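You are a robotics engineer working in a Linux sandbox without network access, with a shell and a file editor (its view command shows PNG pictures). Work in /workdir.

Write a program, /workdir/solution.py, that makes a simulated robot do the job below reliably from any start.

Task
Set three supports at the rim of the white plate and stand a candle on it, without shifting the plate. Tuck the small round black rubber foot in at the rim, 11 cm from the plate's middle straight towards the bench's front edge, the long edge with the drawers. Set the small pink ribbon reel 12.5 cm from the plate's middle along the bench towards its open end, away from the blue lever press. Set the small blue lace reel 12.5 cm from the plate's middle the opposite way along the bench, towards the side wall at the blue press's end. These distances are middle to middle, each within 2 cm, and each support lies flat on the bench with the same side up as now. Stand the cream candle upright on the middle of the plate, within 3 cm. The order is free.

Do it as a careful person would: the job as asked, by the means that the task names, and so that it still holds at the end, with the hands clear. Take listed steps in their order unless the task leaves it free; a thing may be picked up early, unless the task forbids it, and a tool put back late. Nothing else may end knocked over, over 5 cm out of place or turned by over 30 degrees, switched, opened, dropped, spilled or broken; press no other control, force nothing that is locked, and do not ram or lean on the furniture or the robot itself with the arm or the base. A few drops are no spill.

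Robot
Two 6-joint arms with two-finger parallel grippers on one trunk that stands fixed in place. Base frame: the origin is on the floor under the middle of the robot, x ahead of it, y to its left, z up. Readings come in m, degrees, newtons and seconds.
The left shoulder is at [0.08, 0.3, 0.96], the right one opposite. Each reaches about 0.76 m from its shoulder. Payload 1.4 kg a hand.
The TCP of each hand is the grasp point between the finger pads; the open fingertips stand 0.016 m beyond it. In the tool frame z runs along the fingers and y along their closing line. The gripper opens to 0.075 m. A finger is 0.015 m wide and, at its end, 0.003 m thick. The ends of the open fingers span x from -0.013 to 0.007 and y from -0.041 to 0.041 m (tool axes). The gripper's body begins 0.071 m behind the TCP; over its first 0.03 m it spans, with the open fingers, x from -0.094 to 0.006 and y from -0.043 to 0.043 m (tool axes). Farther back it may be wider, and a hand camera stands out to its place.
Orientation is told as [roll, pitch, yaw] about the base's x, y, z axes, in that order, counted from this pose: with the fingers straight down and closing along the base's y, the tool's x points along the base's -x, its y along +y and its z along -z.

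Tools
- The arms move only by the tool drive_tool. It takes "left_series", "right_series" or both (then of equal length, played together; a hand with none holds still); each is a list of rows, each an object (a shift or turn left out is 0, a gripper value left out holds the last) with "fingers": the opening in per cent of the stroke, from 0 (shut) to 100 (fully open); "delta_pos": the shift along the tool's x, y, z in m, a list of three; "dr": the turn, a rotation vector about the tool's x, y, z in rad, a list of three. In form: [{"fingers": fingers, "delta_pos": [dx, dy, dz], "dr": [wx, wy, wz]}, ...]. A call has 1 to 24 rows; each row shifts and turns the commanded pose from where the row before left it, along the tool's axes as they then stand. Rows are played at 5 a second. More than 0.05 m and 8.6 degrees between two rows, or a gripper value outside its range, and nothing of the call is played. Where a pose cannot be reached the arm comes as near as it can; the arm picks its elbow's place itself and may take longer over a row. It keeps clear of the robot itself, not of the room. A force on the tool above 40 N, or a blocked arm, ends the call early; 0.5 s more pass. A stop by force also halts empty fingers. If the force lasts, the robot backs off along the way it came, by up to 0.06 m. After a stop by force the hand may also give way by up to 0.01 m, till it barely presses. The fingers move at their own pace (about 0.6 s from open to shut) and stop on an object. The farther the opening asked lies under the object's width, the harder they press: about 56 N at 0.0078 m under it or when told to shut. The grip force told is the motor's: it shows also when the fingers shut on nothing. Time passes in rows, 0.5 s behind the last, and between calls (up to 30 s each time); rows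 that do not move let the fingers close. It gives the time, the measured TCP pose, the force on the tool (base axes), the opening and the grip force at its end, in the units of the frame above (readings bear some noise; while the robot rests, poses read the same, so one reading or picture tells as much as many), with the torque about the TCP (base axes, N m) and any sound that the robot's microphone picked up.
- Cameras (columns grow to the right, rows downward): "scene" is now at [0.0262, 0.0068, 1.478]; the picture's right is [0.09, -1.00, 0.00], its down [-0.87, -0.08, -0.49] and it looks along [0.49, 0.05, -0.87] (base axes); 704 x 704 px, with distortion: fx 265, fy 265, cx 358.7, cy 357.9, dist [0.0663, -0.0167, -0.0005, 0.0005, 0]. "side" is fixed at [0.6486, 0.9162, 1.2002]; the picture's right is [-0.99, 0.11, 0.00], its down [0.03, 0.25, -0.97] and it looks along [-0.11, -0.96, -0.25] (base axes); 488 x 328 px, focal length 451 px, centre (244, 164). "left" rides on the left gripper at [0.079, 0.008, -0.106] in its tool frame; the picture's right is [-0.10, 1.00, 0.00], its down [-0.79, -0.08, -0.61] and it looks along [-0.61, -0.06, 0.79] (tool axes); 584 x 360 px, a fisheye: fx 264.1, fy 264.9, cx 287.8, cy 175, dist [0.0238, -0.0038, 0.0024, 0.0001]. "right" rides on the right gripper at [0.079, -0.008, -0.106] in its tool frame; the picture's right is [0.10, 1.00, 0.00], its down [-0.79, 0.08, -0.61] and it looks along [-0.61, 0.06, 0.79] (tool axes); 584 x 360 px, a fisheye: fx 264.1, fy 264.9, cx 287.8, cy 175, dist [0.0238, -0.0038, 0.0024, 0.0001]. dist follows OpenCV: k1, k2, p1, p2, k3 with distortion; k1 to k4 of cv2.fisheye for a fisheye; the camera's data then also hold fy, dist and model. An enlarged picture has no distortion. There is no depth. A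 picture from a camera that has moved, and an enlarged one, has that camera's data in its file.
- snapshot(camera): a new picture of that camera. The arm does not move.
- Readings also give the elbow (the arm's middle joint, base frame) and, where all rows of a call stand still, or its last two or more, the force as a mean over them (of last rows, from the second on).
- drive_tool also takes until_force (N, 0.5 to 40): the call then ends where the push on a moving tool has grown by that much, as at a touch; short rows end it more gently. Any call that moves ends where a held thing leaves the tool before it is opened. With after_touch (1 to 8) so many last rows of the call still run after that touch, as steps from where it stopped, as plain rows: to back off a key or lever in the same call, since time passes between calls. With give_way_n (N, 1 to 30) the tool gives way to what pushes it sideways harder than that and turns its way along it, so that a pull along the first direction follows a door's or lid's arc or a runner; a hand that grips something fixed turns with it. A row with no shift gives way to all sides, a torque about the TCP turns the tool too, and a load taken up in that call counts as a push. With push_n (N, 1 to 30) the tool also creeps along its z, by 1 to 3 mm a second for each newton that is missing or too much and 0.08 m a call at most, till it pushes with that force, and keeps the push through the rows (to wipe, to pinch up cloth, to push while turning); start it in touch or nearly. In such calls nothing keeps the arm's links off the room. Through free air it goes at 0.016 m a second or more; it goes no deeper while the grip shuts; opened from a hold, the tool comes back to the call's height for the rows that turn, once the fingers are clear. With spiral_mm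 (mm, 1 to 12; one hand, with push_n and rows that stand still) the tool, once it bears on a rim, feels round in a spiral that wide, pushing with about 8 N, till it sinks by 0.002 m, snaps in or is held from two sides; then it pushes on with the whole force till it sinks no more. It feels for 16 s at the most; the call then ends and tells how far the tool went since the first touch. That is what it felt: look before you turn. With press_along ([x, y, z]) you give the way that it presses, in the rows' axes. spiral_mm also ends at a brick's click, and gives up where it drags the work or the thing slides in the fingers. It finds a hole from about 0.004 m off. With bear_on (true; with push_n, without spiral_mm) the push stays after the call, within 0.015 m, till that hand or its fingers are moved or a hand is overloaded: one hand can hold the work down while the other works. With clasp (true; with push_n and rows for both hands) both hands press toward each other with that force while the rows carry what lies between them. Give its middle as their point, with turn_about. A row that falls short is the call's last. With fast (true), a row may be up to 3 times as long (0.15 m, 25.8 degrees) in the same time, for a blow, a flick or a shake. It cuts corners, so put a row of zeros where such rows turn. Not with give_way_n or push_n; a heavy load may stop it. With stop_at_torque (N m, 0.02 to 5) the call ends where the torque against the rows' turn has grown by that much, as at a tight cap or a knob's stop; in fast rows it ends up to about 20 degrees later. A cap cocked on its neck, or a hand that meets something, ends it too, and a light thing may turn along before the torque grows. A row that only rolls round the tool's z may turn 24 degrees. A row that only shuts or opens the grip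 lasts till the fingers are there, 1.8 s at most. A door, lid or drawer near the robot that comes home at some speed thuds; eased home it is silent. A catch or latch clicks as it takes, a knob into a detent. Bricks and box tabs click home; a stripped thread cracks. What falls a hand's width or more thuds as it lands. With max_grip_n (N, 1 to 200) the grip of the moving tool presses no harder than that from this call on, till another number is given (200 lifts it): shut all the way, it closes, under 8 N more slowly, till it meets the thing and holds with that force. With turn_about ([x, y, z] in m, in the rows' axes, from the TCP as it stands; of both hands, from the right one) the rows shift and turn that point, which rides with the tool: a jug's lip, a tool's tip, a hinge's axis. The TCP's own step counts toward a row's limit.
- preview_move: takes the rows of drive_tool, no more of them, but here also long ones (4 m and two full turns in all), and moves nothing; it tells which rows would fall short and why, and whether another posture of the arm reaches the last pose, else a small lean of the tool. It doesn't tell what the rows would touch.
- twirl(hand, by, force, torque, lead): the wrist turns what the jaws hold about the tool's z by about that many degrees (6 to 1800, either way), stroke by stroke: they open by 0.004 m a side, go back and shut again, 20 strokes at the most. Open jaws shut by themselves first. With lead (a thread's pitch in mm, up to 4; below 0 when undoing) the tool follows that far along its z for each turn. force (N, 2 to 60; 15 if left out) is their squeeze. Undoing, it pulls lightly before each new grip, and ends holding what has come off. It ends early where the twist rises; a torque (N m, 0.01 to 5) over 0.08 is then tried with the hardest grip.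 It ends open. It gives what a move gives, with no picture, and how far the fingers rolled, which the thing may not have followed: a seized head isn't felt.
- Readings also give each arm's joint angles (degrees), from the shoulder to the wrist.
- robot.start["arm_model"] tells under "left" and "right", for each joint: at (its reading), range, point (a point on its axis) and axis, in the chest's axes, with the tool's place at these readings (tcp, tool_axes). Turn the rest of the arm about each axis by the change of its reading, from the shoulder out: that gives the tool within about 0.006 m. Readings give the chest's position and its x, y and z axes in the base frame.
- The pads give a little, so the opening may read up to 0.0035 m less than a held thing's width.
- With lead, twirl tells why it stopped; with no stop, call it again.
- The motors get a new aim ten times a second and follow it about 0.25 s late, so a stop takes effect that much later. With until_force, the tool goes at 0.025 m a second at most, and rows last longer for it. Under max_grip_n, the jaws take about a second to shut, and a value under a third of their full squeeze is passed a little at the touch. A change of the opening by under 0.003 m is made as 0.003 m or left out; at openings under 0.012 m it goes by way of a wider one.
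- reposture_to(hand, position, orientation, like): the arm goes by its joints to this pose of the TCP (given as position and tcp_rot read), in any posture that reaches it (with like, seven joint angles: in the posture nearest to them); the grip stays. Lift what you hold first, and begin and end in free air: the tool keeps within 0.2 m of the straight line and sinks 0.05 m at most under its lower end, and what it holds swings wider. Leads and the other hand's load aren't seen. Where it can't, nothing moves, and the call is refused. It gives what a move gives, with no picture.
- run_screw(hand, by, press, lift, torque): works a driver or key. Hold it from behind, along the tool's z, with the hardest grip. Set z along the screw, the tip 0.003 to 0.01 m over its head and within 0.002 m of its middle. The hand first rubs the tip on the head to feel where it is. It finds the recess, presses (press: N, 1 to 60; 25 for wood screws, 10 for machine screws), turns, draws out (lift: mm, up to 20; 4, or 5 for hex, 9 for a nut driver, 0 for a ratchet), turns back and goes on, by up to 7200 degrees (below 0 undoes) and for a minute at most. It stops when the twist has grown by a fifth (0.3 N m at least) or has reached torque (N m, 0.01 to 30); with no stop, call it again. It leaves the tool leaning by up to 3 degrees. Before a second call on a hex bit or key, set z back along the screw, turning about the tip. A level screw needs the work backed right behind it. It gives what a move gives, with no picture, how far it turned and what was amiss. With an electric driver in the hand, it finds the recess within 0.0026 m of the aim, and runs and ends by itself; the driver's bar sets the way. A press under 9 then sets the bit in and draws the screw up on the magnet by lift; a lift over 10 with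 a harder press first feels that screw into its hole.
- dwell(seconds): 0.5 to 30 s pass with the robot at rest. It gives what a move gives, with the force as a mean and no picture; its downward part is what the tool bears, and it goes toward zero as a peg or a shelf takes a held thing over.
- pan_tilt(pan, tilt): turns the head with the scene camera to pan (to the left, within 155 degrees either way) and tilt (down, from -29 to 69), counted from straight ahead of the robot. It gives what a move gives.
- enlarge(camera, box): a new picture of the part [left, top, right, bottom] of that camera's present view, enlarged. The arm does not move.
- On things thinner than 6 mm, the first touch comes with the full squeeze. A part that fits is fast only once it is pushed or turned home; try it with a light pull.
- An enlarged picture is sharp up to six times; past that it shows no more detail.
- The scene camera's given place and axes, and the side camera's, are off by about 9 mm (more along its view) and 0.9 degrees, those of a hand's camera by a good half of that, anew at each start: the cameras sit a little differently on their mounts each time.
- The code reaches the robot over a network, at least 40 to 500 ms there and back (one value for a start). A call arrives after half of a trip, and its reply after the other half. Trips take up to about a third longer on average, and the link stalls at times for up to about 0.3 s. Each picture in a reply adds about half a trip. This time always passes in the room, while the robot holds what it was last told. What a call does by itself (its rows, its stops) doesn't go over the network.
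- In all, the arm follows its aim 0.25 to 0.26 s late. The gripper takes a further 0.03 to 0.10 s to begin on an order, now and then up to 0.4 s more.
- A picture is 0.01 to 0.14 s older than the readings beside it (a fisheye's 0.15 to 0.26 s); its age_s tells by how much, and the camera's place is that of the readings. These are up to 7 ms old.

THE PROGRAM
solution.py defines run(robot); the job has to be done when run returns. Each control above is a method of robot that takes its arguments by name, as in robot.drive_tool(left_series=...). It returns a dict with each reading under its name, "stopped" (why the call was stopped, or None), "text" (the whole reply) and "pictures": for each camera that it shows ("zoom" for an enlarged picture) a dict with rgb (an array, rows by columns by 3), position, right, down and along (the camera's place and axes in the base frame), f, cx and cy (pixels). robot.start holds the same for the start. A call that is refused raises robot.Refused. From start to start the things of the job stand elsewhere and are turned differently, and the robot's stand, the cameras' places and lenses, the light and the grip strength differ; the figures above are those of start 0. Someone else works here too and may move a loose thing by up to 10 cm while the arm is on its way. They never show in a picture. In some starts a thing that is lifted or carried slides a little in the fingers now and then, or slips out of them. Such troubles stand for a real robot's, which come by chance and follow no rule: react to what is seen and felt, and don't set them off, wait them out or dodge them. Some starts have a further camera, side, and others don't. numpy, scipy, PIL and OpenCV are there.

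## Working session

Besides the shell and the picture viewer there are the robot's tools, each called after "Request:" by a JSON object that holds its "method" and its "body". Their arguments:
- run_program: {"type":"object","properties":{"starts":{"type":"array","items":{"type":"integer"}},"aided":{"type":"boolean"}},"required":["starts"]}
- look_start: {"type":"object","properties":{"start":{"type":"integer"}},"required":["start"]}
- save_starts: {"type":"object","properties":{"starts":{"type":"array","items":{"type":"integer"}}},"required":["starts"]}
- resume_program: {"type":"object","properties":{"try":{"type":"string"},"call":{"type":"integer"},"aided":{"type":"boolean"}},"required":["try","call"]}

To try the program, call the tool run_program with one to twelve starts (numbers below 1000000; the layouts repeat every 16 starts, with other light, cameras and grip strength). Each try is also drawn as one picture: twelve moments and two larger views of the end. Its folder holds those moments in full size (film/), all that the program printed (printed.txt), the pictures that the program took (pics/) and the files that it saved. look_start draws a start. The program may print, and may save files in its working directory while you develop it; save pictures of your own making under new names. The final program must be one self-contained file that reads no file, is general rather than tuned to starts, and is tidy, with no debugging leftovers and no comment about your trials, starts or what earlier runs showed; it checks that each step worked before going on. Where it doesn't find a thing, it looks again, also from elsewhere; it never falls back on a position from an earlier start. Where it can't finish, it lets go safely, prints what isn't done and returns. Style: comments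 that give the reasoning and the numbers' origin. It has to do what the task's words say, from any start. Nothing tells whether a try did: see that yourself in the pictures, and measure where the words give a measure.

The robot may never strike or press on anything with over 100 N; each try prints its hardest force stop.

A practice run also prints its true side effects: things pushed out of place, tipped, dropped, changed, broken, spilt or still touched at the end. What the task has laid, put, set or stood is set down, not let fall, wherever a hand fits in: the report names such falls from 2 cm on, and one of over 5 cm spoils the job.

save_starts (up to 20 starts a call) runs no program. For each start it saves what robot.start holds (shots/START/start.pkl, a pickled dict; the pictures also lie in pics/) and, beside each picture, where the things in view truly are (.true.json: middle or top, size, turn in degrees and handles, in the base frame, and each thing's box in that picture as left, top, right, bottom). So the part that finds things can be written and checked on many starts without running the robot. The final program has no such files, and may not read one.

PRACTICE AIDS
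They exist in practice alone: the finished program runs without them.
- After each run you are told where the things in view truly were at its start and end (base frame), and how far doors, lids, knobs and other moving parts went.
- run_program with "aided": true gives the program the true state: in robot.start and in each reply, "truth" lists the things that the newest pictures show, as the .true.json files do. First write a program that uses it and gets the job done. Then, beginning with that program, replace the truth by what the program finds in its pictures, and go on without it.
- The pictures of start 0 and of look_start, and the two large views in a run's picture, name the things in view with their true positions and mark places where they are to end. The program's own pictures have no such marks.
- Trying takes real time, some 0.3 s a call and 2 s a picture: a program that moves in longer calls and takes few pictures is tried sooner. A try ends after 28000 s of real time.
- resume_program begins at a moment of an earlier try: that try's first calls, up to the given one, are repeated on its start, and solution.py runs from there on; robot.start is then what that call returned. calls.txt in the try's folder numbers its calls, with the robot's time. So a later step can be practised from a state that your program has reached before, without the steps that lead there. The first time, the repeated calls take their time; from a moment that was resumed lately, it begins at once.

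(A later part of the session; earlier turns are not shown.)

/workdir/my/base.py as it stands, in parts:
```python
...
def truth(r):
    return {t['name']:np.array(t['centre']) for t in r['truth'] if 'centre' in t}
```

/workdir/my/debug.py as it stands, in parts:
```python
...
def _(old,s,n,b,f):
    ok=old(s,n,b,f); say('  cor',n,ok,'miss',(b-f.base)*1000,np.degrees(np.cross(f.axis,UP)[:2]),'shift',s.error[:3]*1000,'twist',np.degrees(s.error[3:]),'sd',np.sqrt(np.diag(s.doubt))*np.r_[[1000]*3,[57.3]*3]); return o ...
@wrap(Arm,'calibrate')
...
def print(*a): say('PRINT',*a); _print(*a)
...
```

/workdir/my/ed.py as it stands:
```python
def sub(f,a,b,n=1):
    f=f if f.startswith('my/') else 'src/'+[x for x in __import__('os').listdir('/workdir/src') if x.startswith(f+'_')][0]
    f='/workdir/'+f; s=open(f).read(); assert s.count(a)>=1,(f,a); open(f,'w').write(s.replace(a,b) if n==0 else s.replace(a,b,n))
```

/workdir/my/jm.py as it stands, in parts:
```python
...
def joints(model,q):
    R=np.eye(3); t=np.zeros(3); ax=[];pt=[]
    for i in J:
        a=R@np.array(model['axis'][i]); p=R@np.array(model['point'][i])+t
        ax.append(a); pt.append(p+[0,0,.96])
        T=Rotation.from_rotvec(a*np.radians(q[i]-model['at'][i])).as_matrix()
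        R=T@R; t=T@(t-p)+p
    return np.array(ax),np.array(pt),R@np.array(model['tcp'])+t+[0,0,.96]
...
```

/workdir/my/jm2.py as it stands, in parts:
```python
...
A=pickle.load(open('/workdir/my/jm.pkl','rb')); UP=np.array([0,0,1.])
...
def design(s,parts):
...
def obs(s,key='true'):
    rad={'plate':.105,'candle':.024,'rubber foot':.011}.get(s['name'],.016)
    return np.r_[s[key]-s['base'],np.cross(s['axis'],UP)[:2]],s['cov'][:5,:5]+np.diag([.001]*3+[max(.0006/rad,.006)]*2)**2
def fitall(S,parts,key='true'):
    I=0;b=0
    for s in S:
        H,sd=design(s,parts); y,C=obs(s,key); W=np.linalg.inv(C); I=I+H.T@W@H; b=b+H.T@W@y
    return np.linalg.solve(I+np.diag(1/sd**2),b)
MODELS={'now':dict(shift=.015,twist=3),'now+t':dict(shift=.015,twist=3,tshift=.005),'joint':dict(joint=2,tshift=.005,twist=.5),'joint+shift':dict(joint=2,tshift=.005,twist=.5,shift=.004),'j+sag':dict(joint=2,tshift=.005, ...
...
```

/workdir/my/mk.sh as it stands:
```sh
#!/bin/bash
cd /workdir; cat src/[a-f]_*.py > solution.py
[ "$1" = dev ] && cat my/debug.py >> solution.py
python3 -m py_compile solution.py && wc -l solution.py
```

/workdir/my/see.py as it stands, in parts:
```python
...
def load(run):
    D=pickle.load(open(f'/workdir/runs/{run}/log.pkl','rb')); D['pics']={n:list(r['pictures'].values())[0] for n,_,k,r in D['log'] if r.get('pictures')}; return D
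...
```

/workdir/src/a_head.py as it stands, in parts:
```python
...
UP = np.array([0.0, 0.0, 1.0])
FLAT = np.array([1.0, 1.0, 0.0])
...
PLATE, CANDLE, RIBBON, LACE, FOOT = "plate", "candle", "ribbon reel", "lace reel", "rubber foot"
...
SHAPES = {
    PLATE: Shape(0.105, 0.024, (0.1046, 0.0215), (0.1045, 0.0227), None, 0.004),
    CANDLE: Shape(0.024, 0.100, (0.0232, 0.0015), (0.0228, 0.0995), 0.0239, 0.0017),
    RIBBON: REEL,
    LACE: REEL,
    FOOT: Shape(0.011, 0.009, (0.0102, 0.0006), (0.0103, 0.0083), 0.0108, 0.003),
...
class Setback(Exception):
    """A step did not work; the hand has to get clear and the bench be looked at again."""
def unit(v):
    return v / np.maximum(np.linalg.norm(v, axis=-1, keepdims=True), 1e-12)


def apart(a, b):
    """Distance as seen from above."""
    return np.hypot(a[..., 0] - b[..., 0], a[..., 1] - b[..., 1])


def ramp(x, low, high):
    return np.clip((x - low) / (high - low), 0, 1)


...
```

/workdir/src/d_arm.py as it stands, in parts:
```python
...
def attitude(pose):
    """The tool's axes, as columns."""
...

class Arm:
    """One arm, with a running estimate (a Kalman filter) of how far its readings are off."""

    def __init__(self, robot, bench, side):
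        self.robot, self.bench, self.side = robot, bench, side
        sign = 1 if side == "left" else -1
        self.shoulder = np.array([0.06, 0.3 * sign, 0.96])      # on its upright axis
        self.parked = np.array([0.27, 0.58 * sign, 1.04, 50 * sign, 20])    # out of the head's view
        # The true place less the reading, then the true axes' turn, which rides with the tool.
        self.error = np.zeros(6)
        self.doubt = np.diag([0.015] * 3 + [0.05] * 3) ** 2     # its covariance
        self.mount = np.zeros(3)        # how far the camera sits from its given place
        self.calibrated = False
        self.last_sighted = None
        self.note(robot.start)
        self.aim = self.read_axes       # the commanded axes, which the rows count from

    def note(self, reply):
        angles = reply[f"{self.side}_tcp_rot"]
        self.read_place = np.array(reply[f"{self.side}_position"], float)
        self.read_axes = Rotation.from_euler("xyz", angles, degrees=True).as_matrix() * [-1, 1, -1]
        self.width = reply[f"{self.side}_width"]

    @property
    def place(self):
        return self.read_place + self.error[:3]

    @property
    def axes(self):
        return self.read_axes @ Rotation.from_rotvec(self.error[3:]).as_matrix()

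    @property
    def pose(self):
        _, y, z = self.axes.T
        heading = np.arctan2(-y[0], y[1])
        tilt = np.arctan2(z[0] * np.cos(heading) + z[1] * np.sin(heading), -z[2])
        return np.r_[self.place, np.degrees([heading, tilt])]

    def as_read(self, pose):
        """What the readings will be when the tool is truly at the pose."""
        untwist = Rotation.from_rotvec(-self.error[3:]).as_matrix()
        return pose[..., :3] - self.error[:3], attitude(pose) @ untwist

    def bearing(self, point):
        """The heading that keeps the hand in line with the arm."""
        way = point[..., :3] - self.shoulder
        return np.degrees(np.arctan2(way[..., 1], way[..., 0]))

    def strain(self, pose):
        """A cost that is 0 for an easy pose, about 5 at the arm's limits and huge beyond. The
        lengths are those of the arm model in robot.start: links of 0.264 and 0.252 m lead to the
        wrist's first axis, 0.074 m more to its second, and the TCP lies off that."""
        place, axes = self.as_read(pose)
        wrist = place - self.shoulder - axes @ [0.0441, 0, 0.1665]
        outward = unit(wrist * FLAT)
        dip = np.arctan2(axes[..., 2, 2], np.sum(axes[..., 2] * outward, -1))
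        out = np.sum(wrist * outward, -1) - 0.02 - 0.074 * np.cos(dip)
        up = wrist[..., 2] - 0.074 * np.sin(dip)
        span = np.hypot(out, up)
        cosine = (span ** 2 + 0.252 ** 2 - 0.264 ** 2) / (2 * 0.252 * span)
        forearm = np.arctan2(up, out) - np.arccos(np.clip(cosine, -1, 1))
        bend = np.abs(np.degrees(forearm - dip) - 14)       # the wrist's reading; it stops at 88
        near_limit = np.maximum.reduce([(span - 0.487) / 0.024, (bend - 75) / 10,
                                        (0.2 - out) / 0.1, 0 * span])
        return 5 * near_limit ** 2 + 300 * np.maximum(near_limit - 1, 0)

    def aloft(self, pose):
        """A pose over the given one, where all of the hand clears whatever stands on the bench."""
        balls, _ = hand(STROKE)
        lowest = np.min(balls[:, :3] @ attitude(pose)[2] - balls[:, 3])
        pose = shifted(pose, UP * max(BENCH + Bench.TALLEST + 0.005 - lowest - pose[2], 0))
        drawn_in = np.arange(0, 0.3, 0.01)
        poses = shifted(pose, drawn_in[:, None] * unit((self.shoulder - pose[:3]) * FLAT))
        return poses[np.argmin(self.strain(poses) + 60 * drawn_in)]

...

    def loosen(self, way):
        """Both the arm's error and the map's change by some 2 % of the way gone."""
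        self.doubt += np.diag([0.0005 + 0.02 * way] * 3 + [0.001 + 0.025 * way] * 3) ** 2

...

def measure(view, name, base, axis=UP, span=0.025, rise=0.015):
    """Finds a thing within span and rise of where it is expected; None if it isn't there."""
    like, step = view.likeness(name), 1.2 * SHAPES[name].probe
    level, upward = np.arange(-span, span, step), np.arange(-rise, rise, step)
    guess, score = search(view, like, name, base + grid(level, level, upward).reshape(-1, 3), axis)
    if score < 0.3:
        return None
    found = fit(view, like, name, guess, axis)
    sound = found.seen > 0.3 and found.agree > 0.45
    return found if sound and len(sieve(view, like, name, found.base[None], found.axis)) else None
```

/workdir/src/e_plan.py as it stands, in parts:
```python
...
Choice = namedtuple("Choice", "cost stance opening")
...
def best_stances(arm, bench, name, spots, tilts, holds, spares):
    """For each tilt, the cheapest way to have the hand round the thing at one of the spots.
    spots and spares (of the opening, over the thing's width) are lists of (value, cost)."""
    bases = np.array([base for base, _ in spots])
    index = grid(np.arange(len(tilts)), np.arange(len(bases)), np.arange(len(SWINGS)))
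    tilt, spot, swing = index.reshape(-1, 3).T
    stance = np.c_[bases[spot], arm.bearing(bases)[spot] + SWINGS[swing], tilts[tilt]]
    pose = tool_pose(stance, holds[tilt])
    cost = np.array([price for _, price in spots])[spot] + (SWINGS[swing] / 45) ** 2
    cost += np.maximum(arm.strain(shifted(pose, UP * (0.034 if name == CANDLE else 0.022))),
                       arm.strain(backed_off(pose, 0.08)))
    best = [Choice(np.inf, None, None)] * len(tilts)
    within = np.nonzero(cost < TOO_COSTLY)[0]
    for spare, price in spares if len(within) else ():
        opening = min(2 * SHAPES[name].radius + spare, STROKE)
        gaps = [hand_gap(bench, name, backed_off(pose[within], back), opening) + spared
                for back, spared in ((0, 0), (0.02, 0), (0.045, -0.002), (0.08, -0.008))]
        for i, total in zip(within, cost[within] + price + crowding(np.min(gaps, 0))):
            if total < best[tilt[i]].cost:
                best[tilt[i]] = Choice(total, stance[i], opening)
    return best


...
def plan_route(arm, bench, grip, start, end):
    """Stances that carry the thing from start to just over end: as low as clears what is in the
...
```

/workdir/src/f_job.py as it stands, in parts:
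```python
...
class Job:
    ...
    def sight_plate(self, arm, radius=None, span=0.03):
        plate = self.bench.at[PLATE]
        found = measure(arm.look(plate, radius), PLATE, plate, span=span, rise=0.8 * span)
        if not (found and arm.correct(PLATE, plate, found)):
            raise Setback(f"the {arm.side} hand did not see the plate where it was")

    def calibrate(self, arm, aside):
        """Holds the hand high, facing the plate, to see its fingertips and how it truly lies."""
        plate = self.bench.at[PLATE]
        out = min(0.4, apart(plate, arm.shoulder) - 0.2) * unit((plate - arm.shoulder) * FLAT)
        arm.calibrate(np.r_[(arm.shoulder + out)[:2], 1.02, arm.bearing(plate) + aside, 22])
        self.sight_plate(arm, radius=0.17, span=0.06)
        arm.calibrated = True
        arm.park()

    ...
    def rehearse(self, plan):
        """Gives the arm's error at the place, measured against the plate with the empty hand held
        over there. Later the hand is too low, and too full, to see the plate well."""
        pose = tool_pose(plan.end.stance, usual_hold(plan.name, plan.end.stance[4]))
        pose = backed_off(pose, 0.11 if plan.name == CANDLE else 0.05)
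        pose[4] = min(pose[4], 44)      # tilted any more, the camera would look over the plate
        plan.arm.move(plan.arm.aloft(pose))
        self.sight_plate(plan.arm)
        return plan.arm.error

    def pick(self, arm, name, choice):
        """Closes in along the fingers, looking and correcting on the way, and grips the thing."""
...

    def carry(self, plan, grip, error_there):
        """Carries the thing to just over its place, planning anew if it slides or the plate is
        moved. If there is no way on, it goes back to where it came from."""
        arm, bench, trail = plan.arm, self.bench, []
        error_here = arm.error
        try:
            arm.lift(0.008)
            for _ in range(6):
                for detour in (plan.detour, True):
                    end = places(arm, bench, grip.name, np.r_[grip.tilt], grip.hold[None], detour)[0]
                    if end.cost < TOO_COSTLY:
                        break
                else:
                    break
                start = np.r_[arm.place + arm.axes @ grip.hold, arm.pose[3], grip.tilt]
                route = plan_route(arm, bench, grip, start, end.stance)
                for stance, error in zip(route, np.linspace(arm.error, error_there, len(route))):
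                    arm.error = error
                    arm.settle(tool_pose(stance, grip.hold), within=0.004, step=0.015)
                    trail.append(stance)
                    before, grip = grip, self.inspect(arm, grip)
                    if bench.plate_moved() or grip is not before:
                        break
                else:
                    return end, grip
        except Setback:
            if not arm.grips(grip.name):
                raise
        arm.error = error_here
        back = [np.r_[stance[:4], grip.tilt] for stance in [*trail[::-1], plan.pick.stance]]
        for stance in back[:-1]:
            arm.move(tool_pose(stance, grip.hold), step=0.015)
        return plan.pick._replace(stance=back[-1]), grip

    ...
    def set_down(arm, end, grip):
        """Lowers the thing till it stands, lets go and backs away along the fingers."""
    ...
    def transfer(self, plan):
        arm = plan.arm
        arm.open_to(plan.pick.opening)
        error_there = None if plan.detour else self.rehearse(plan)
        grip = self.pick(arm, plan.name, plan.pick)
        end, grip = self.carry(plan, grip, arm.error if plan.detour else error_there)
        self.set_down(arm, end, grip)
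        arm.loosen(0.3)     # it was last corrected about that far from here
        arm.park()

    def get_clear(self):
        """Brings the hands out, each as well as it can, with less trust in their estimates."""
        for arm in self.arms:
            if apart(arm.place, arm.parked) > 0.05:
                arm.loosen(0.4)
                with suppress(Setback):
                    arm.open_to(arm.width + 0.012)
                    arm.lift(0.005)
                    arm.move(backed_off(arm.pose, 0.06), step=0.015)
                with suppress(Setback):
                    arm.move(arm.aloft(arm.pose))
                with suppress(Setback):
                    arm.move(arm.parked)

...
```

```bash
cd /workdir && cat > my/jm3.py <<'E'
import sys; sys.path.insert(0,'/workdir/my')
from jm2 import *
parts=MODELS[sys.argv[1]]
for run,X in A.items():
    for side,S in X.items():
        if len(S)<7: continue
        x=fitall(S,parts)
        print(run[4:],side[0],'dq',np.degrees(x[:6]),'t',x[6:9]*1000,'sh',x[12:15]*1000,' '.join('%s%d:%.0f'%(s['name'][0]+s['name'][1],s['n'],np.linalg.norm((obs(s)[0]-design(s,parts)[0]@x)[:3])*1000) for s in S if np.linalg.norm((obs(s)[0]-design(s,parts)[0]@x)[:3])>.005))
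E
python3 my/jm3.py joint+shift | cut -c1-220
```

```text
start1 l dq [-0.   0.3  0.3  3.1  1.4  4.3] t [  0.9  -4.4 -12.5] sh [12.8 -1.6  2.4] pl51:5 pl97:28 pl100:7 pl103:9 pl106:11 pl109:12 pl111:6 pl262:10
start1 r dq [-3.1 -1.6  2.8 -2.5 -2.3 -1.9] t [-9.2 12.   3.4] sh [-0.7  5.8  2.6] la135:6 la138:7 la141:8 pl148:9 pl151:49 pl154:26 pl191:9 pl197:8 pl200:30 pl203:15 pl206:25 pl209:25 pl212:6 pl215:6 pl218:15 pl220:15 p
start3 l dq [-0.5 -0.5  0.8  2.1 -0.7  3.9] t [-1.7 -6.4  1.3] sh [10.5  2.5 -0.1] 
start3 r dq [-0.8  0.3 -0.3  2.1 -0.6  2.4] t [-1.9  2.3 -2.3] sh [6.7 0.3 0.5] pl49:9
start12 l dq [-0.8  0.6 -0.6  1.8  1.9  1.5] t [-5.9 -0.9  6.5] sh [ 4.4 -3.1  0.1] 
start12 r dq [ 0.6  0.  -0.4  1.5  3.2  2.5] t [3.7 3.2 1. ] sh [ 5.4  3.4 -1.8] 
start14 l dq [-0.5  0.2 -0.1 -4.8 -0.9 -4.7] t [-4.3  1.8 -3.2] sh [-15.4  -2.5   2.2] 
start15 r dq [-0.1  0.7 -1.3  0.8 -2.5 -1.2] t [ 1.  -2.5  1.6] sh [ 2.7 -3.4 -0.5] 
start2 l dq [-0.2  0.1  0.1  0.  -0.1 -1.6] t [-0.3  1.7  3.2] sh [ 1.3 -0.2  1.2] 
start2 r dq [-0.1  0.3 -0.   0.7 -0.5  0.7] t [ 2.6  3.1 -5.7] sh [ 3.2 -3.4  0. ] 
start0 l dq [-0.4 -0.1  0.5  1.6 -1.  -4.1] t [ 5.4 -7.1 -4.2] sh [ 9.6 -1.1  0.4] 
start0 r dq [-0.1  0.4 -0.2 -2.6 -0.1 -3.9] t [-1.3  1.9  0.4] sh [-10.3   4.3   0.8] 
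start14 l dq [-0.2 -0.3  0.6 -5.2 -0.4 -4.1] t [-3.9  1.6 -1.5] sh [-15.1  -1.6   3.3] 
start14 r dq [-0.7  0.1 -0.2  2.7 -1.2 -4.2] t [ 0.7 -3.  -1.9] sh [9.6 4.5 0.8] 
start4 l dq [-0.5  0.4 -0.3  3.1 -0.2  2.6] t [ 1.1 -2.3 -3.7] sh [10.8 -2.2 -0.9] 
start4 r dq [-0.2 -0.2  0.7  0.1 -0.  -1.7] t [-4.3  2.1  2.1] sh [3.5 2.  0.2] 
start5 l dq [-0.5  0.3  0.2  3.  -0.7  1. ] t [-2.3  2.   2.2] sh [13.1  0.2 -1.4] ri124:5
start5 r dq [-0.9  0.1 -0.6  2.9 -2.6 -0.1] t [-3.1 -1.8  4.9] sh [ 9.3 -0.9 -0.6] 
start6 l dq [-0.4  0.2  1.2 -2.1 -0.8  1. ] t [ 1.3 -2.  -4. ] sh [-0.9  3.1  7.6] 
start7 l dq [-0.9  0.1  0.4  1.8 -0.7 -0.2] t [ 7.3  1.1 -4.2] sh [ 4.6 -1.   1.2] 
start7 r dq [-0.   1.  -1.2  1.3  0.7 -3.1] t [ 6.8 -3.5 -8.1] sh [ 2.8  4.7 -0.3] 
start8 l dq [ 0.5 -0.1  0.1 -4.3  1.4 -0.9] t [ 4.7 -0.  -7.9] sh [-16.1   0.5   2.8] 
start8 r dq [-0.1  0.1 -0.2  2.3  1.3 -0.6] t [ 3.8  2.  -7. ] sh [ 6.2  4.2 -0.6] 
start9 l dq [-0.1  0.1  0.7  2.   1.3 -0.8] t [ 6.2 -3.6 -2.4] sh [11.4 -3.1  2.4] 
start9 r dq [-0.2  0.5 -1.1 -2.2 -0.3  0.3] t [-4.8  2.7 -1.1] sh [-9.   1.1 -2. ] 
```

```bash
cd /workdir && cat > my/jm4.py <<'E'
# transfers: readings at grip and release, with truth; sequential filters compared on them
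import sys,re; sys.path.insert(0,'/workdir/my')
from jm import *
def transfers(run):
    D=load(run); cur={}; truth={}; out=[]; held={}; seen=sorted(D['seen'],key=lambda e:e['n']); pend=[]
    txt=open(f'/workdir/runs/{run}/log.txt').read(); mount={s:np.array(m.split(),float)/1000 for s,m in re.findall(r'mount (\w+) \[([^]]*)\]',txt)}
    def state(s):
        ax,pt,_=joints(D['start']['arm_model'][s],cur[f'{s}_joint angles'])
        return dict(ax=ax,pt=pt,place=np.array(cur[f'{s}_position']),RA=Rotation.from_euler('xyz',cur[f'{s}_tcp_rot'],degrees=True).as_matrix()*[-1,1,-1])
    for n,fn,k,r in D['log']:
        if fn=='drive_tool':
            s='left' if 'left_series' in k else 'right'; row=k[s+'_series'][0]
            if row.get('fingers',0)>0 and s in held:
                t=held.pop(s); t.update(rel=state(s),nrel=n); 
                if cur[s+'_width']>.015: pend.append(t)
        cur.update(r)
        for t in r.get('truth',[]):
            if 'centre' in t: truth[t['name']]=np.array(t['centre'])
        if fn=='drive_tool' and row.get('fingers')==0:
            e=[e for e in seen if e['n']<n][-1]; pl=[e for e in seen if e['n']<n and e['name']==PLATE][-1]
            held[s]=dict(side=s,name=e['name'],base=e['base'],plate=pl['base'],grip=state(s),ngrip=n,mount=mount[s])
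        if fn=='enlarge' and k['camera']=='scene' and pend and D['log'][n-4][1]=='snapshot':
            for t in pend: t['final']=truth[t['name']]-[0,0,SHAPES[t['name']].height/2]-(truth[PLATE]-[0,0,.012]); out.append(t)
            pend=[]
    pans=[(n,k['pan']) for n,fn,k,r in D['log'] if fn=='pan_tilt']
    return dict(tr=out,mount=mount,pans=pans)
import os
P='/workdir/my/jm4.pkl'; A=pickle.load(open(P,'rb')) if os.path.exists(P) else {}
for run in sys.argv[1:]:
    A[run]=transfers(run); print(run,len(A[run]['tr']),end='; ')
pickle.dump(A,open(P,'wb'))
E
python3 my/jm4.py 008_start3 $(ls runs | grep -E '^(009|010|011)') 2>&1 | grep -v Warn; echo
cat > my/jm5.py <<'E'
import sys; sys.path.insert(0,'/workdir/my')
from jm2 import *
T=pickle.load(open('/workdir/my/jm4.pkl','rb'))
def G(s,pt):   # state -> (shift of point, turn), world axes.  state: dq(6) tshift(3) twist(3) shift(3)
    return np.block([[np.cross(s['ax'],pt-s['pt']).T,s['RA'],np.cross(s['RA'].T,pt-s['place']).T,np.eye(3)],[s['ax'].T,np.zeros((3,3)),s['RA'],np.zeros((3,3))]])
def evaluate(dq=(.7,.7,.7,3,2,3),tsh=.002,tw=.6,sh=.012,qs=(.0003,.004),qt=(.0005,.006),pan=.005,floor=.001,skip=False,verbose=False,tie=0):
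    E=[];I=[];names=[]
    for run,R in T.items():
        for side,S in A[run].items():
            if not S or side not in R['mount']: continue
            x=np.zeros(15); P=np.diag(np.r_[np.radians(dq),[tsh]*3,np.radians([tw]*3),np.ones(3)*sh]**2); last=None; lastpan=0
            ev=[(s['n'],'s',s) for s in S]+[(t['ngrip'],'g',t) for t in R['tr'] if t['side']==side]+[(t['nrel'],'r',t) for t in R['tr'] if t['side']==side]+[(n,'p',p) for n,p in R['pans']]
            k=0
            for n,kind,s in sorted(ev,key=lambda e:e[0]):
                if kind=='p':
                    if s!=lastpan: P[12:,12:]+=np.eye(3)*pan**2
                    lastpan=s
                elif kind=='s':
                    k+=1
                    if skip and k>1 and s['name']=='plate': continue
                    here=np.r_[s['place'],s['map']]
                    if last is not None:
                        w=np.linalg.norm(here-last); P[12:,12:]+=np.eye(3)*(qs[0]+qs[1]*w)**2; P[9:12,9:12]+=np.eye(3)*(qt[0]+qt[1]*w)**2
                    last=here
                    base=s['base']+s['RA']@R['mount'][side]; H=G(s,base)[:5]
                    rad={'plate':.105,'candle':.024,'rubber foot':.011}.get(s['name'],.016)
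                    y=np.r_[s['map']-base,np.cross(s['axis'],UP)[:2]]-H@x; C=H@P@H.T+s['cov'][:5,:5]+np.diag([floor]*3+[.0006/rad]*2)**2
                    if k>1: I.append((np.linalg.norm(y[:3])*1000,y[:3]@np.linalg.solve(C[:3,:3]+np.eye(3)*.002**2,y[:3]),y[2]*1000))
                    K=P@H.T@np.linalg.inv(C); x=x+K@y; P=P-K@H@P
                else:
                    st=s['grip' if kind=='g' else 'rel']; e=G(st,st['place'])@x; pl=st['place']+e[:3]; ax=Rotation.from_rotvec(e[3:]).as_matrix()@st['RA']
                    if kind=='g': s['hold']=(s['base']-pl)@ax*[1,0,1]
                    else:
                        err=(s['final']-(pl+ax@s['hold']-s['plate']))*1000
                        if np.hypot(*err[:2])<60: E.append(err); names.append(s['name'])
                        if verbose: print(run,side[0],s['name'],err)
    E=np.array(E); I=np.array(I); small=np.array([n!='candle' for n in names]); d=np.hypot(*E[small,:2].T)
    return 'place xy rms %.1f max %.1f z %.1f+-%.1f | innov %s chi %s z %s'%(np.sqrt(np.mean(d**2)),d.max(),E[small,2].mean(),E[small,2].std(),np.percentile(I[:,0],[50,90,100]),np.percentile(I[:,1],[50,90,100]),np.percentile(abs(I[:,2]),[50,90,100]))
if __name__=='__main__':
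    print('like now',evaluate(dq=(0,)*6,tsh=0,tw=2.9,sh=.015,qs=(.0005,.02),qt=(.001,.025),floor=.0005))
    print('joint   ',evaluate(verbose=True))
    print('no rehearsal',evaluate(skip=True))
E
python3 my/jm5.py
```

```text
008_start3 4; 009_start12 4; 009_start14 0; 009_start15 5; 009_start2 4; 010_start0 4; 010_start14 4; 010_start4 4; 010_start5 4; 011_start6 1; 011_start7 4; 011_start8 4; 011_start9 4; 

like now place xy rms 5.6 max 11.7 z -2.1+-3.1 | innov [ 4.7 12.1 30.9] chi [ 0.5  1.8 20. ] z [ 1.4  6.  19.7]
008_start3 l candle [-2.4  3.3 -2.8]
008_start3 l ribbon reel [ 0.  -3.9 -6.4]
008_start3 r lace reel [-1.2 -1.7 -1.3]
008_start3 r rubber foot [-2.1  2.2 -5.1]
009_start12 l candle [-5.2  0.4 -6. ]
009_start12 l ribbon reel [-1.9  1.6 -1.9]
009_start12 r lace reel [-1.4  1.6 -3.2]
009_start12 r rubber foot [-2.1  3.6 -0.5]
009_start15 l ribbon reel [ 0.2  2.4 -2.3]
009_start15 r candle [-10.7  -8.2 -38.6]
009_start15 r candle [-0.5 -0.   4.5]
009_start15 r lace reel [-2.7  0.2  2.5]
009_start15 r rubber foot [-0.8 -0.5 -1.6]
009_start2 l candle [-3.1 -2.3 -4.2]
009_start2 l ribbon reel [-2.6 -0.2 -2. ]
009_start2 r lace reel [-2.7 -0.6  0.8]
009_start2 r rubber foot [ 2.5  3.1 -2.2]
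010_start0 l candle [-2.1 -0.1 -2.1]
010_start0 l ribbon reel [-7.7 -3.9 -0. ]
010_start0 r lace reel [ 0.7 -4.3 -1.2]
010_start0 r rubber foot [-0.7 -0.4 -4.2]
010_start14 l candle [-2.7  0.6 -7.2]
010_start14 l ribbon reel [-7.3 -1.5 -3.7]
010_start14 r lace reel [-2.8 -0.8  0.1]
010_start14 r rubber foot [-1.1  0.1 -1.6]
010_start4 l candle [ 0.1  3.1 -4. ]
010_start4 l ribbon reel [-1.5 -1.2 -1.8]
010_start4 r lace reel [ 1.3 -0.5 -0.6]
010_start4 r rubber foot [-2.5 -1.  -2. ]
010_start5 l candle [-1.8  1.  -3.4]
010_start5 l ribbon reel [-4.1  1.1 -1.1]
010_start5 r lace reel [-0.8 -0.3  0.5]
010_start5 r rubber foot [ 0.   1.1 -3.5]
011_start6 l candle [ 0.2  0.4 -5. ]
011_start7 l ribbon reel [-1.1  3.  -3. ]
011_start7 r candle [ -1.   -1.9 -18.4]
011_start7 r lace reel [-1.8  1.7  0.1]
011_start7 r rubber foot [-1.2 -0.1 -0.3]
011_start8 l candle [-5.  -0.8 -4. ]
011_start8 l ribbon reel [-6.2 -1.5 -2.1]
011_start8 r lace reel [-0.4  0.6 -6.5]
011_start8 r rubber foot [-1.  -1.1 -3.9]
011_start9 l candle [-2.4  1.1 -4.6]
011_start9 l ribbon reel [-1.6 -3.1 -2. ]
011_start9 r lace reel [-1.8  3.1 -2.4]
011_start9 r rubber foot [-2.6  0.7 -1.4]
joint    place xy rms 3.4 max 8.6 z -1.9+-1.9 | innov [ 2.6  7.4 20.3] chi [0.4 1.9 5.8] z [0.7 2.5 8.9]
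no rehearsal place xy rms 3.9 max 7.8 z -2.1+-2.1 | innov [ 2.   7.4 20.7] chi [0.3 1.4 6.7] z [0.5 1.7 9.7]
```

```bash
cd /workdir && cat > my/jm6.py <<'E'
import sys; sys.path.insert(0,'/workdir/my')
from jm5 import *
for skip in (False,True):
  for kw in [{},dict(qs=(.0002,.002),qt=(.0003,.003)),dict(qs=(.0005,.008),qt=(.001,.01)),dict(qs=(.0005,.008),qt=(.0003,.003)),dict(qs=(.0005,.004),qt=(.0,.0)),dict(dq=(1,1,1,3,3,3)),dict(dq=(.5,.4,.7,3,1.5,3)),dict(tsh=.0005),dict(tsh=.004),dict(tw=1.2),dict(floor=.0005),dict(floor=.002)]:
    print(int(skip),str(kw).ljust(50),evaluate(skip=skip,**kw))
E
python3 my/jm6.py | cut -c1-190
```

```text
0 {}                                                 place xy rms 3.4 max 8.6 z -1.9+-1.9 | innov [ 2.6  7.4 20.3] chi [0.4 1.9 5.8] z [0.7 2.5 8.9]
0 {'qs': (0.0002, 0.002), 'qt': (0.0003, 0.003)}     place xy rms 3.4 max 8.7 z -1.9+-2.0 | innov [ 2.5  7.3 20.3] chi [0.5 2.2 8.1] z [0.7 2.5 8.9]
0 {'qs': (0.0005, 0.008), 'qt': (0.001, 0.01)}       place xy rms 3.5 max 8.6 z -1.9+-1.8 | innov [ 2.7  8.1 20.3] chi [0.3 1.5 5.4] z [0.7 2.6 9. ]
0 {'qs': (0.0005, 0.008), 'qt': (0.0003, 0.003)}     place xy rms 3.5 max 8.4 z -1.9+-1.8 | innov [ 2.7  8.2 20.3] chi [0.3 1.7 5.4] z [0.7 2.6 9. ]
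0 {'qs': (0.0005, 0.004), 'qt': (0.0, 0.0)}          place xy rms 3.4 max 8.5 z -1.9+-1.9 | innov [ 2.6  7.6 20.3] chi [0.4 1.9 5.7] z [0.7 2.5 8.9]
0 {'dq': (1, 1, 1, 3, 3, 3)}                         place xy rms 3.4 max 8.6 z -1.9+-2.0 | innov [ 2.7  7.5 20.7] chi [0.4 1.9 5.3] z [0.7 2.8 8.7]
0 {'dq': (0.5, 0.4, 0.7, 3, 1.5, 3)}                 place xy rms 3.5 max 8.6 z -2.0+-1.8 | innov [ 2.5  7.7 19.8] chi [0.4 1.9 7.4] z [0.6 2.3 9.1]
0 {'tsh': 0.0005}                                    place xy rms 3.4 max 8.6 z -1.9+-2.0 | innov [ 2.6  7.7 20.3] chi [0.4 2.3 5.9] z [0.7 2.6 8.8]
0 {'tsh': 0.004}                                     place xy rms 3.6 max 8.7 z -1.9+-1.9 | innov [ 2.5  7.3 20.2] chi [0.4 1.7 5.7] z [0.7 2.7 9. ]
0 {'tw': 1.2}                                        place xy rms 3.5 max 8.7 z -1.9+-1.9 | innov [ 2.5  7.5 20.6] chi [0.4 1.8 5.9] z [0.7 2.6 9.2]
0 {'floor': 0.0005}                                  place xy rms 3.5 max 8.9 z -1.9+-1.9 | innov [ 2.6  7.5 20.3] chi [0.5 2.2 6.4] z [0.6 2.6 8.8]
0 {'floor': 0.002}                                   place xy rms 3.4 max 8.1 z -2.0+-1.9 | innov [ 2.4  7.5 20.3] chi [0.3 1.4 5.1] z [0.7 2.6 8.9]
1 {}                                                 place xy rms 3.9 max 7.8 z -2.1+-2.1 | innov [ 2.   7.4 20.7] chi [0.3 1.4 6.7] z [0.5 1.7 9.7]
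1 {'qs': (0.0002, 0.002), 'qt': (0.0003, 0.003)}     place xy rms 3.9 max 7.7 z -2.0+-2.1 | innov [ 1.9  7.3 20.7] chi [0.3 1.5 8.1] z [0.6 1.7 9.7]
1 {'qs': (0.0005, 0.008), 'qt': (0.001, 0.01)}       place xy rms 4.0 max 8.3 z -2.1+-2.0 | innov [ 2.   7.4 20.7] chi [0.3 1.4 5.2] z [0.5 1.7 9.7]
1 {'qs': (0.0005, 0.008), 'qt': (0.0003, 0.003)}     place xy rms 4.0 max 8.2 z -2.1+-2.0 | innov [ 2.   7.4 20.7] chi [0.3 1.4 5.2] z [0.5 1.7 9.7]
1 {'qs': (0.0005, 0.004), 'qt': (0.0, 0.0)}          place xy rms 4.0 max 7.9 z -2.1+-2.1 | innov [ 1.9  7.4 20.7] chi [0.3 1.4 6.5] z [0.5 1.7 9.7]
1 {'dq': (1, 1, 1, 3, 3, 3)}                         place xy rms 3.9 max 7.5 z -2.1+-2.1 | innov [ 2.   7.6 20.8] chi [0.3 1.5 6.2] z [0.6 1.8 9.8]
1 {'dq': (0.5, 0.4, 0.7, 3, 1.5, 3)}                 place xy rms 4.0 max 8.1 z -2.1+-2.0 | innov [ 2.   7.  21.5] chi [0.3 1.5 7.5] z [0.5 1.6 9.6]
1 {'tsh': 0.0005}                                    place xy rms 3.9 max 7.8 z -2.0+-2.1 | innov [ 2.   7.1 20.9] chi [0.3 1.5 8. ] z [ 0.5  1.7 10. ]
1 {'tsh': 0.004}                                     place xy rms 4.2 max 8.5 z -2.0+-2.0 | innov [ 2.   7.6 20.3] chi [0.3 1.4 5.4] z [0.5 1.8 9.3]
1 {'tw': 1.2}                                        place xy rms 4.0 max 8.0 z -2.1+-2.1 | innov [ 2.   7.4 20.4] chi [0.3 1.5 5.3] z [0.5 1.9 9.5]
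1 {'floor': 0.0005}                                  place xy rms 3.9 max 7.6 z -2.0+-2.1 | innov [ 2.   7.4 20.7] chi [0.4 1.6 7.2] z [0.5 1.7 9.7]
1 {'floor': 0.002}                                   place xy rms 4.0 max 8.3 z -2.1+-2.1 | innov [ 2.1  7.5 20.8] chi [0.3 1.2 5.7] z [0.6 1.7 9.7]
```

```bash
cd /workdir && python3 - <<'E'
s=open('my/jm5.py').read()
s=s.replace("tie=0):","prop=None):").replace("last=None; lastpan=0","last=None; lastpan=0; P0=P.copy()")
s=s.replace("if s!=lastpan: P[12:,12:]+=np.eye(3)*pan**2","if s!=lastpan:\n                        if prop: P=P+P0*prop[2]**2\n                        else: P[12:,12:]+=np.eye(3)*pan**2")
s=s.replace("w=np.linalg.norm(here-last); P[12","w=np.linalg.norm(here-last)\n                        if prop: P=P+P0*(prop[0]+prop[1]*w)**2\n                        else: P[12")
open('my/jm5.py','w').write(s)
E
cat > my/jm6.py <<'E'
import sys; sys.path.insert(0,'/workdir/my')
from jm5 import *
for kw in [dict(tsh=0),dict(tsh=0,tw=0,prop=(.03,.3,.4)),dict(tsh=0,tw=0,prop=(.03,.15,.4)),dict(tsh=0,tw=0,prop=(.05,.5,.4)),dict(tsh=0,tw=0,prop=(.03,.3,.4),dq=(1,1,1,3,3,3)),dict(tsh=0,tw=0,prop=(.03,.2,.4),dq=(1,1,1,3,3,3),floor=.0007),dict(tsh=0,tw=0,prop=(.03,.2,.4),dq=(1,1,1,3,3,3),sh=.015)]:
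    print(str(kw).ljust(80),evaluate(**kw))
E
python3 my/jm6.py | cut -c1-230
```

```text
{'tsh': 0}                                                                       place xy rms 3.5 max 8.6 z -1.9+-2.0 | innov [ 2.6  7.7 20.3] chi [0.4 2.4 5.9] z [0.7 2.6 8.8]
{'tsh': 0, 'tw': 0, 'prop': (0.03, 0.3, 0.4)}                                    place xy rms 3.5 max 7.9 z -2.1+-2.0 | innov [ 2.7  8.1 20.2] chi [0.4 1.7 5.7] z [0.8 2.5 9.6]
{'tsh': 0, 'tw': 0, 'prop': (0.03, 0.15, 0.4)}                                   place xy rms 3.4 max 8.0 z -2.1+-2.1 | innov [ 2.6  7.6 20.2] chi [0.5 2.1 7.4] z [0.8 2.7 9.4]
{'tsh': 0, 'tw': 0, 'prop': (0.05, 0.5, 0.4)}                                    place xy rms 3.6 max 7.7 z -2.2+-1.9 | innov [ 2.8  8.3 20.2] chi [0.3 1.2 5.4] z [ 0.8  2.4 10.2]
{'tsh': 0, 'tw': 0, 'prop': (0.03, 0.3, 0.4), 'dq': (1, 1, 1, 3, 3, 3)}          place xy rms 3.4 max 7.7 z -2.1+-2.0 | innov [ 2.8  8.3 20.7] chi [0.4 1.6 5.1] z [0.8 2.7 9.6]
{'tsh': 0, 'tw': 0, 'prop': (0.03, 0.2, 0.4), 'dq': (1, 1, 1, 3, 3, 3), 'floor': 0.0007} place xy rms 3.4 max 7.9 z -2.1+-2.1 | innov [ 2.8  8.  20.7] chi [0.5 1.9 5.8] z [0.8 3.  9.5]
{'tsh': 0, 'tw': 0, 'prop': (0.03, 0.2, 0.4), 'dq': (1, 1, 1, 3, 3, 3), 'sh': 0.015} place xy rms 3.4 max 7.8 z -2.1+-2.1 | innov [ 2.8  7.7 20.6] chi [0.4 1.7 5. ] z [0.8 2.8 9.5]
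```

```bash
cd /workdir && rm -rf src_011 && cp -r src src_011 && PYTHONPATH=my python3 - <<'E'
from ed import sub
s=open('src/d_arm.py').read()
a=s.index('class Arm:'); b=s.index('    @property\n    def pose(self):')
s=s[:a]+'''class Arm:
    """One arm, with a running estimate (a Kalman filter) of how far its readings are off: by an
    angle in each of the six joints, and by a shift against the map."""

    # What is known beforehand: the hand lies 2 to 6 degrees off, mostly through its light wrist
    # joints, and the head camera, on which the map rests, about 9 mm and 0.9 degrees.
    FIRST_DOUBT = np.diag(np.r_[np.radians([1, 1, 1, 3, 3, 3]), [0.014] * 3]) ** 2

    def __init__(self, robot, bench, side):
        self.robot, self.bench, self.side = robot, bench, side
        sign = 1 if side == "left" else -1
        self.shoulder = np.array([0.06, 0.3 * sign, 0.96])      # on its upright axis
        self.parked = np.array([0.27, 0.58 * sign, 1.04, 50 * sign, 20])    # out of the head's view
        self.offsets, self.doubt = np.zeros(9), self.FIRST_DOUBT
        self.mount = np.zeros(3)        # how far the camera sits from its given place
        self.calibrated = False
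        self.last_sighted = None
        self.snags = []                 # the stances at which a pick came to nothing
        self.note(robot.start)
        self.aim = self.read_axes       # the commanded axes, which the rows count from

    def note(self, reply):
        angles = reply[f"{self.side}_tcp_rot"]
        self.read_place = np.array(reply[f"{self.side}_position"], float)
        self.read_axes = Rotation.from_euler("xyz", angles, degrees=True).as_matrix() * [-1, 1, -1]
        self.width = reply[f"{self.side}_width"]
        self.reckon()

    def reckon(self):
        """Works out the true place and axes of the tool from the readings."""
        error = self.offsets @ self.leverage(self.read_place, self.read_axes)
        self.place = self.read_place + error[:3]
        self.axes = Rotation.from_rotvec(error[3:]).as_matrix() @ self.read_axes

    def joints(self, place, axes):
        """A point on each joint's axis, and these axes, from the shoulder out. The lengths are
        those of the arm model in robot.start. The second to fourth joints bend in one upright
        plane, with links of 0.264, 0.252 and 0.074 m after them."""
        wrist = place - axes @ [0.0441, 0, 0.1665]
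        outward = unit((wrist - self.shoulder) * FLAT)
        level = np.cross(UP, outward)
        fifth_axis = unit(np.cross(level, axes[..., 2]))
        second, fourth = self.shoulder + 0.02 * outward, wrist - 0.074 * np.cross(fifth_axis, level)
        span = np.linalg.norm(fourth - second, axis=-1, keepdims=True)
        chord, part = unit(fourth - second), (span ** 2 + 0.264 ** 2 - 0.252 ** 2) / (2 * span)
        rise = np.sqrt(np.maximum(0.264 ** 2 - part ** 2, 0))
        elbow = second + part * chord + rise * np.cross(chord, level)
        return (np.stack(np.broadcast_arrays(*parts), -2) for parts in (
            (self.shoulder, second, elbow, fourth, wrist, wrist),
            (UP, level, level, level, fifth_axis, axes[..., 2])))

    def leverage(self, place, axes):
        """How much each of the nine offsets shifts and turns the tool at a reading."""
        pivots, hinges = self.joints(place, axes)
        by_joint = np.concatenate([np.cross(hinges, place[..., None, :] - pivots), hinges], -1)
        by_shift = np.broadcast_to(np.eye(3, 6), by_joint[..., :3, :].shape)
        return np.concatenate([by_joint, by_shift], -2)

'''+s[b:]
a=s.index('    def as_read(self, pose):'); b=s.index('    def bearing(')
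s=s[:a]+'''    def as_read(self, pose):
        """What the readings will be when the tool is truly at the pose."""
        place, axes = true_place, true_axes = pose[..., :3], attitude(pose)
        for _ in range(2):
            error = self.offsets @ self.leverage(place, axes)
            place = true_place - error[..., :3]
            axes = Rotation.from_rotvec(-error[..., 3:]).as_matrix() @ true_axes
        return place, axes

'''+s[b:]
a=s.index('    def strain(self, pose):'); b=s.index('    def aloft(')
s=s[:a]+'''    def strain(self, pose):
        """A cost that is 0 for an easy pose, about 5 at the arm's limits and huge beyond."""
        pivots, hinges = self.joints(*self.as_read(pose))
        _, second, elbow, fourth, wrist, _ = np.moveaxis(pivots, -2, 0)
        span = np.linalg.norm(fourth - second, axis=-1)             # 0.516 m at full stretch
        forearm, last_link = unit(fourth - elbow), unit(wrist - fourth)
        bend = np.arctan2(np.sum(np.cross(forearm, last_link) * hinges[..., 3, :], -1),
                          np.sum(forearm * last_link, -1))
        bend = np.abs(np.degrees(bend) - 14)        # the fourth joint's reading; it stops at 88
        near_limit = np.maximum.reduce([(span - 0.487) / 0.024, (bend - 75) / 10,
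                                        (0.2 - apart(fourth, second)) / 0.1, 0 * span])
        return 5 * near_limit ** 2 + 300 * np.maximum(near_limit - 1, 0)

'''+s[b:]
a=s.index('    def loosen(self, way):'); b=s.index('def measure(')
s=s[:a]+'''    def loosen(self, share):
        """Gives up some trust in the estimate, as a share of the first doubt."""
        self.doubt = self.doubt + share ** 2 * self.FIRST_DOUBT

    def correct(self, name, base, found):
        """Updates the estimate from a thing found in a picture, whose true place is base. Gives
        False, and changes nothing, if no error of the arm's explains where it was found."""
        here = np.r_[self.place, base]
        if self.last_sighted is not None:       # sag and the map's warp change with the way gone
            self.loosen(0.03 + 0.3 * np.linalg.norm(here - self.last_sighted))
        self.last_sighted = here
        slope = np.eye(5, 6)
        slope[:3, 3:] = np.cross(np.eye(3), found.base - self.place).T
        slope = slope @ self.leverage(self.read_place, self.read_axes).T
        miss = np.r_[base - found.base, np.cross(found.axis, UP)[:2]]
        floor = np.diag([0.0007] * 3 + [0.0006 / SHAPES[name].radius] * 2) ** 2
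        spread = slope @ self.doubt @ slope.T + found.covariance[:5, :5] + floor
        if miss[:3] @ np.linalg.solve(spread[:3, :3] + np.eye(3) * 0.002 ** 2, miss[:3]) > 16:
            return False        # over four standard deviations
        gain = self.doubt @ slope.T @ np.linalg.inv(spread)
        self.offsets = self.offsets + gain @ miss
        self.doubt = self.doubt - gain @ slope @ self.doubt
        self.reckon()
        return True


'''+s[b:]
open('src/d_arm.py','w').write(s)

sub('f','''        """Gives the arm's error at the place, measured against the plate with the empty hand held
        over there. Later the hand is too low, and too full, to see the plate well."""''','''        """Measures the arm against the plate with the empty hand held over the place. Later the
        hand is too low, and too full, to see the plate well."""''')
sub('f','''        self.sight_plate(plan.arm)
        return plan.arm.error
''','''        self.sight_plate(plan.arm)
''')
sub('f','''        if not (found and arm.correct(PLATE, plate, found)):
            raise Setback(f"the {arm.side} hand did not see the plate where it was")
''','''        return bool(found) and arm.correct(PLATE, plate, found)
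''')
sub('f','''        self.sight_plate(arm, radius=0.17, span=0.06)
''','''        if not self.sight_plate(arm, radius=0.17, span=0.06):
            raise Setback(f"the {arm.side} hand did not see the plate")
''')
sub('f','def carry(self, plan, grip, error_there):','def carry(self, plan, grip):')
sub('f','        error_here = arm.error\n','')
sub('f','''                route = plan_route(arm, bench, grip, start, end.stance)
                for stance, error in zip(route, np.linspace(arm.error, error_there, len(route))):
                    arm.error = error
''','''                for stance in plan_route(arm, bench, grip, start, end.stance):
''')
sub('f','        arm.error = error_here\n','')
sub('f','''        error_there = None if plan.detour else self.rehearse(plan)
        grip = self.pick(arm, plan.name, plan.pick)
        end, grip = self.carry(plan, grip, arm.error if plan.detour else error_there)
        self.set_down(arm, end, grip)
        arm.loosen(0.3)     # it was last corrected about that far from here
''','''        if not plan.detour:
            self.rehearse(plan)
        arm.snags.append(plan.pick.stance)
        grip = self.pick(arm, plan.name, plan.pick)
        arm.snags.pop()
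        self.set_down(arm, *self.carry(plan, grip))
''')
sub('f','''            if apart(arm.place, arm.parked) > 0.05:
                arm.loosen(0.4)
''','''            arm.loosen(0.4)     # turning the head also shifts the map, by some 5 mm
            if apart(arm.place, arm.parked) > 0.05:
''')
sub('e','''    best = [Choice(np.inf, None, None)] * len(tilts)
''','''    for snag in arm.snags:      # what failed once is tried from another side, or later
        cost += 6 * (apart(stance, snag) < 0.02) * ramp(-np.abs(stance[:, 3] - snag[3]), -45, -10)
    best = [Choice(np.inf, None, None)] * len(tilts)
''')
sub('my/debug.py',"'shift',s.error[:3]*1000,'twist',np.degrees(s.error[3:]),'sd',np.sqrt(np.diag(s.doubt))*np.r_[[1000]*3,[57.3]*3])","'err',(s.place-s.read_place)*1000,'dq',np.degrees(s.offsets[:6]),'sh',s.offsets[6:]*1000)")
E
cat > my/t12.py <<'E'
import sys; sys.path.insert(0,'/workdir/my')
from jm import *
old={}; exec(''.join(open('/workdir/src_011/'+f).read() for f in('a_head.py','b_vision.py','c_bench.py','d_arm.py')),old)
D=load('011_start9')
class R: start=D['start']
for side in('left','right'):
    a=Arm(R,None,side); o=old['Arm'](R,None,side); worst=0;ws=0
    for n,fn,k,r in D['log']:
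        if fn!='drive_tool': continue
        a.note(r); p,h=a.joints(a.read_place,a.read_axes); ax,pt,_=joints(D['start']['arm_model'][side],r[side+'_joint angles'])
        worst=max(worst,np.abs(np.cross(p-pt,ax)).max(),np.abs(np.cross(h,ax)).max()*.2)
        ws=max(ws,abs(a.strain(a.pose)-o.strain(a.pose)))
    print(side,worst,ws,np.sum(h*ax,1))
    a.offsets=np.r_[np.radians([1,-1,1,4,-3,4]),.01,-.01,.005]; a.reckon(); P=np.r_[a.place,20,50]
    a.read_place,a.read_axes=a.as_read(P); a.reckon(); print((a.pose-P)*1000)
    P=np.c_[np.random.uniform([.2,-.6,.87,-80,14],[.75,.6,1.05,80,72],(20000,5))]; a.offsets*=0
    import time; t=time.time(); s1=a.strain(P); t=time.time()-t; s0=o.strain(P); m=s0<60; print(t,np.abs(s1-s0)[m].max(),(s1[~m]<60).sum())
E
python3 my/t12.py; cat my/t5.py | head -30
```

```text
left 0.0008011555784673489 2.1718737919229625e-15 [-1.  1.  1.  1. -1. -1.]
[  0.   -0.1   0.1 -30.6   9.3]
0.0990142822265625 8.345324431502377e-12 1
right 0.0009296529253299561 1.7976731214730535e-12 [1. 1. 1. 1. 1. 1.]
[  0.    0.    0.  -32.6  -4.7]
0.05124354362487793 5.730527163905208e-12 0
# planner on all layouts, clutter from true boxes
import sys,time; sys.path.insert(0,'/workdir/my')
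import pickle,numpy as np
from lay import things
exec(''.join(open('/workdir/src/'+f).read() for f in('a_head.py','b_vision.py','c_bench.py','d_arm.py','e_plan.py')))
np.set_printoptions(suppress=True,linewidth=200,precision=0)
class R: pass
def world(s):
    d=things(s); r=R(); r.start=pickle.load(open(f'/workdir/shots/{s}/start.pkl','rb'))
    b=Bench(r); b.at={n:np.r_[d[n]['centre'][:2],BENCH] for n in SHAPES}
    b.front=np.array([-1.,0,0]); b.along=np.array([0,1.,0]); e=d['bench front edge']; b.corner=np.array([e['top'][0]-.115,e['top'][1]+e['size'][0]/2,BENCH])
    cells=b.CORNER+b.CELL*grid(*map(np.arange,b.CELLS)); full=np.zeros(b.CELLS,bool)
    so=d['laundry soap bar']['centre']; te=d['battery tester']['centre']
    for c,h,H in((so,(.03,.045),.07),(te,(.035,.052),.12),((te[0]+.205,te[1]+.09),(.055,.08),.07)):
        full|=(abs(cells[...,0]-c[0])<h[0])&(abs(cells[...,1]-c[1])<h[1])&(cells[...,2]<BENCH+H)
    b.clutter=ndimage.distance_transform_edt(~full,b.CELL)-b.CELL/2
    return b,[Arm(r,b,'left'),Arm(r,b,'right')]
if __name__=='__main__':
  for s in range(16):
    b,arms=world(s); out=[]; t=time.time()
    for n in GOALS:
        p=plan_for(arms,b,n); tilt=p.pick.stance[4]; h=usual_hold(n,tilt)
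        c=places(p.arm,b,n,np.array([tilt]),h[None],p.detour)[0]; r=plan_route(p.arm,b,Grip(n,h,tilt),p.pick.stance,c.stance)
        g=hand_gap(b,n,tool_pose(c.stance,h),c.opening); g0=hand_gap(b,n,tool_pose(p.pick.stance,h),p.pick.opening)
        out.append(f"{n[:4]} {p.arm.side[0]}{'D' if p.detour else ''} {p.cost:2.0f} t{tilt:.0f} h{p.pick.stance[3]:3.0f}>{c.stance[3]:3.0f} g{g0*1e3:2.0f}/{g*1e3:2.0f} o{apart(c.stance,b.goal(n))*1e3:2.0f} z{(r[0][2]-BENCH)*100:.0f}")
        b.at[n]=c.stance[:3]
    print('%2d'%s,' | '.join(out),'%.0fs'%(time.time()-t))
```

```bash
cd /workdir && python3 my/t5.py | tail -4 | cut -c1-200 && my/mk.sh dev
```

```text
12 cand l  8 t71 h 21>-34 g16/21 o 6 z4 | ribb l 15 t50 h-19>-24 g 5/ 5 o10 z2 | lace r 10 t47 h-43> 45 g 9/ 7 o10 z2 | rubb r  8 t41 h  4> -3 g27/ 6 o10 z2 1s
13 cand l  1 t65 h  2>-31 g27/30 o 0 z4 | ribb l  8 t47 h-12>-53 g13/ 6 o 7 z2 | lace r  7 t47 h 23> 59 g13/ 8 o 7 z2 | rubb r  9 t41 h-44> -4 g20/ 6 o10 z2 1s
14 cand l  1 t56 h 17>-28 g43/37 o 0 z4 | ribb l  7 t47 h 18>-57 g13/ 7 o 7 z2 | lace rD 26 t14 h  5> 20 g 7/50 o135 z2 | rubb r  8 t41 h-38>  1 g13/ 7 o10 z4 2s
15 cand r  3 t71 h 38> 16 g 9/21 o 0 z4 | ribb l 10 t47 h-22>-43 g13/ 7 o10 z2 | lace r  9 t44 h-19> 51 g21/ 6 o 7 z2 | rubb r  8 t41 h-13> -4 g27/ 6 o10 z2 1s
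1242 solution.py
```

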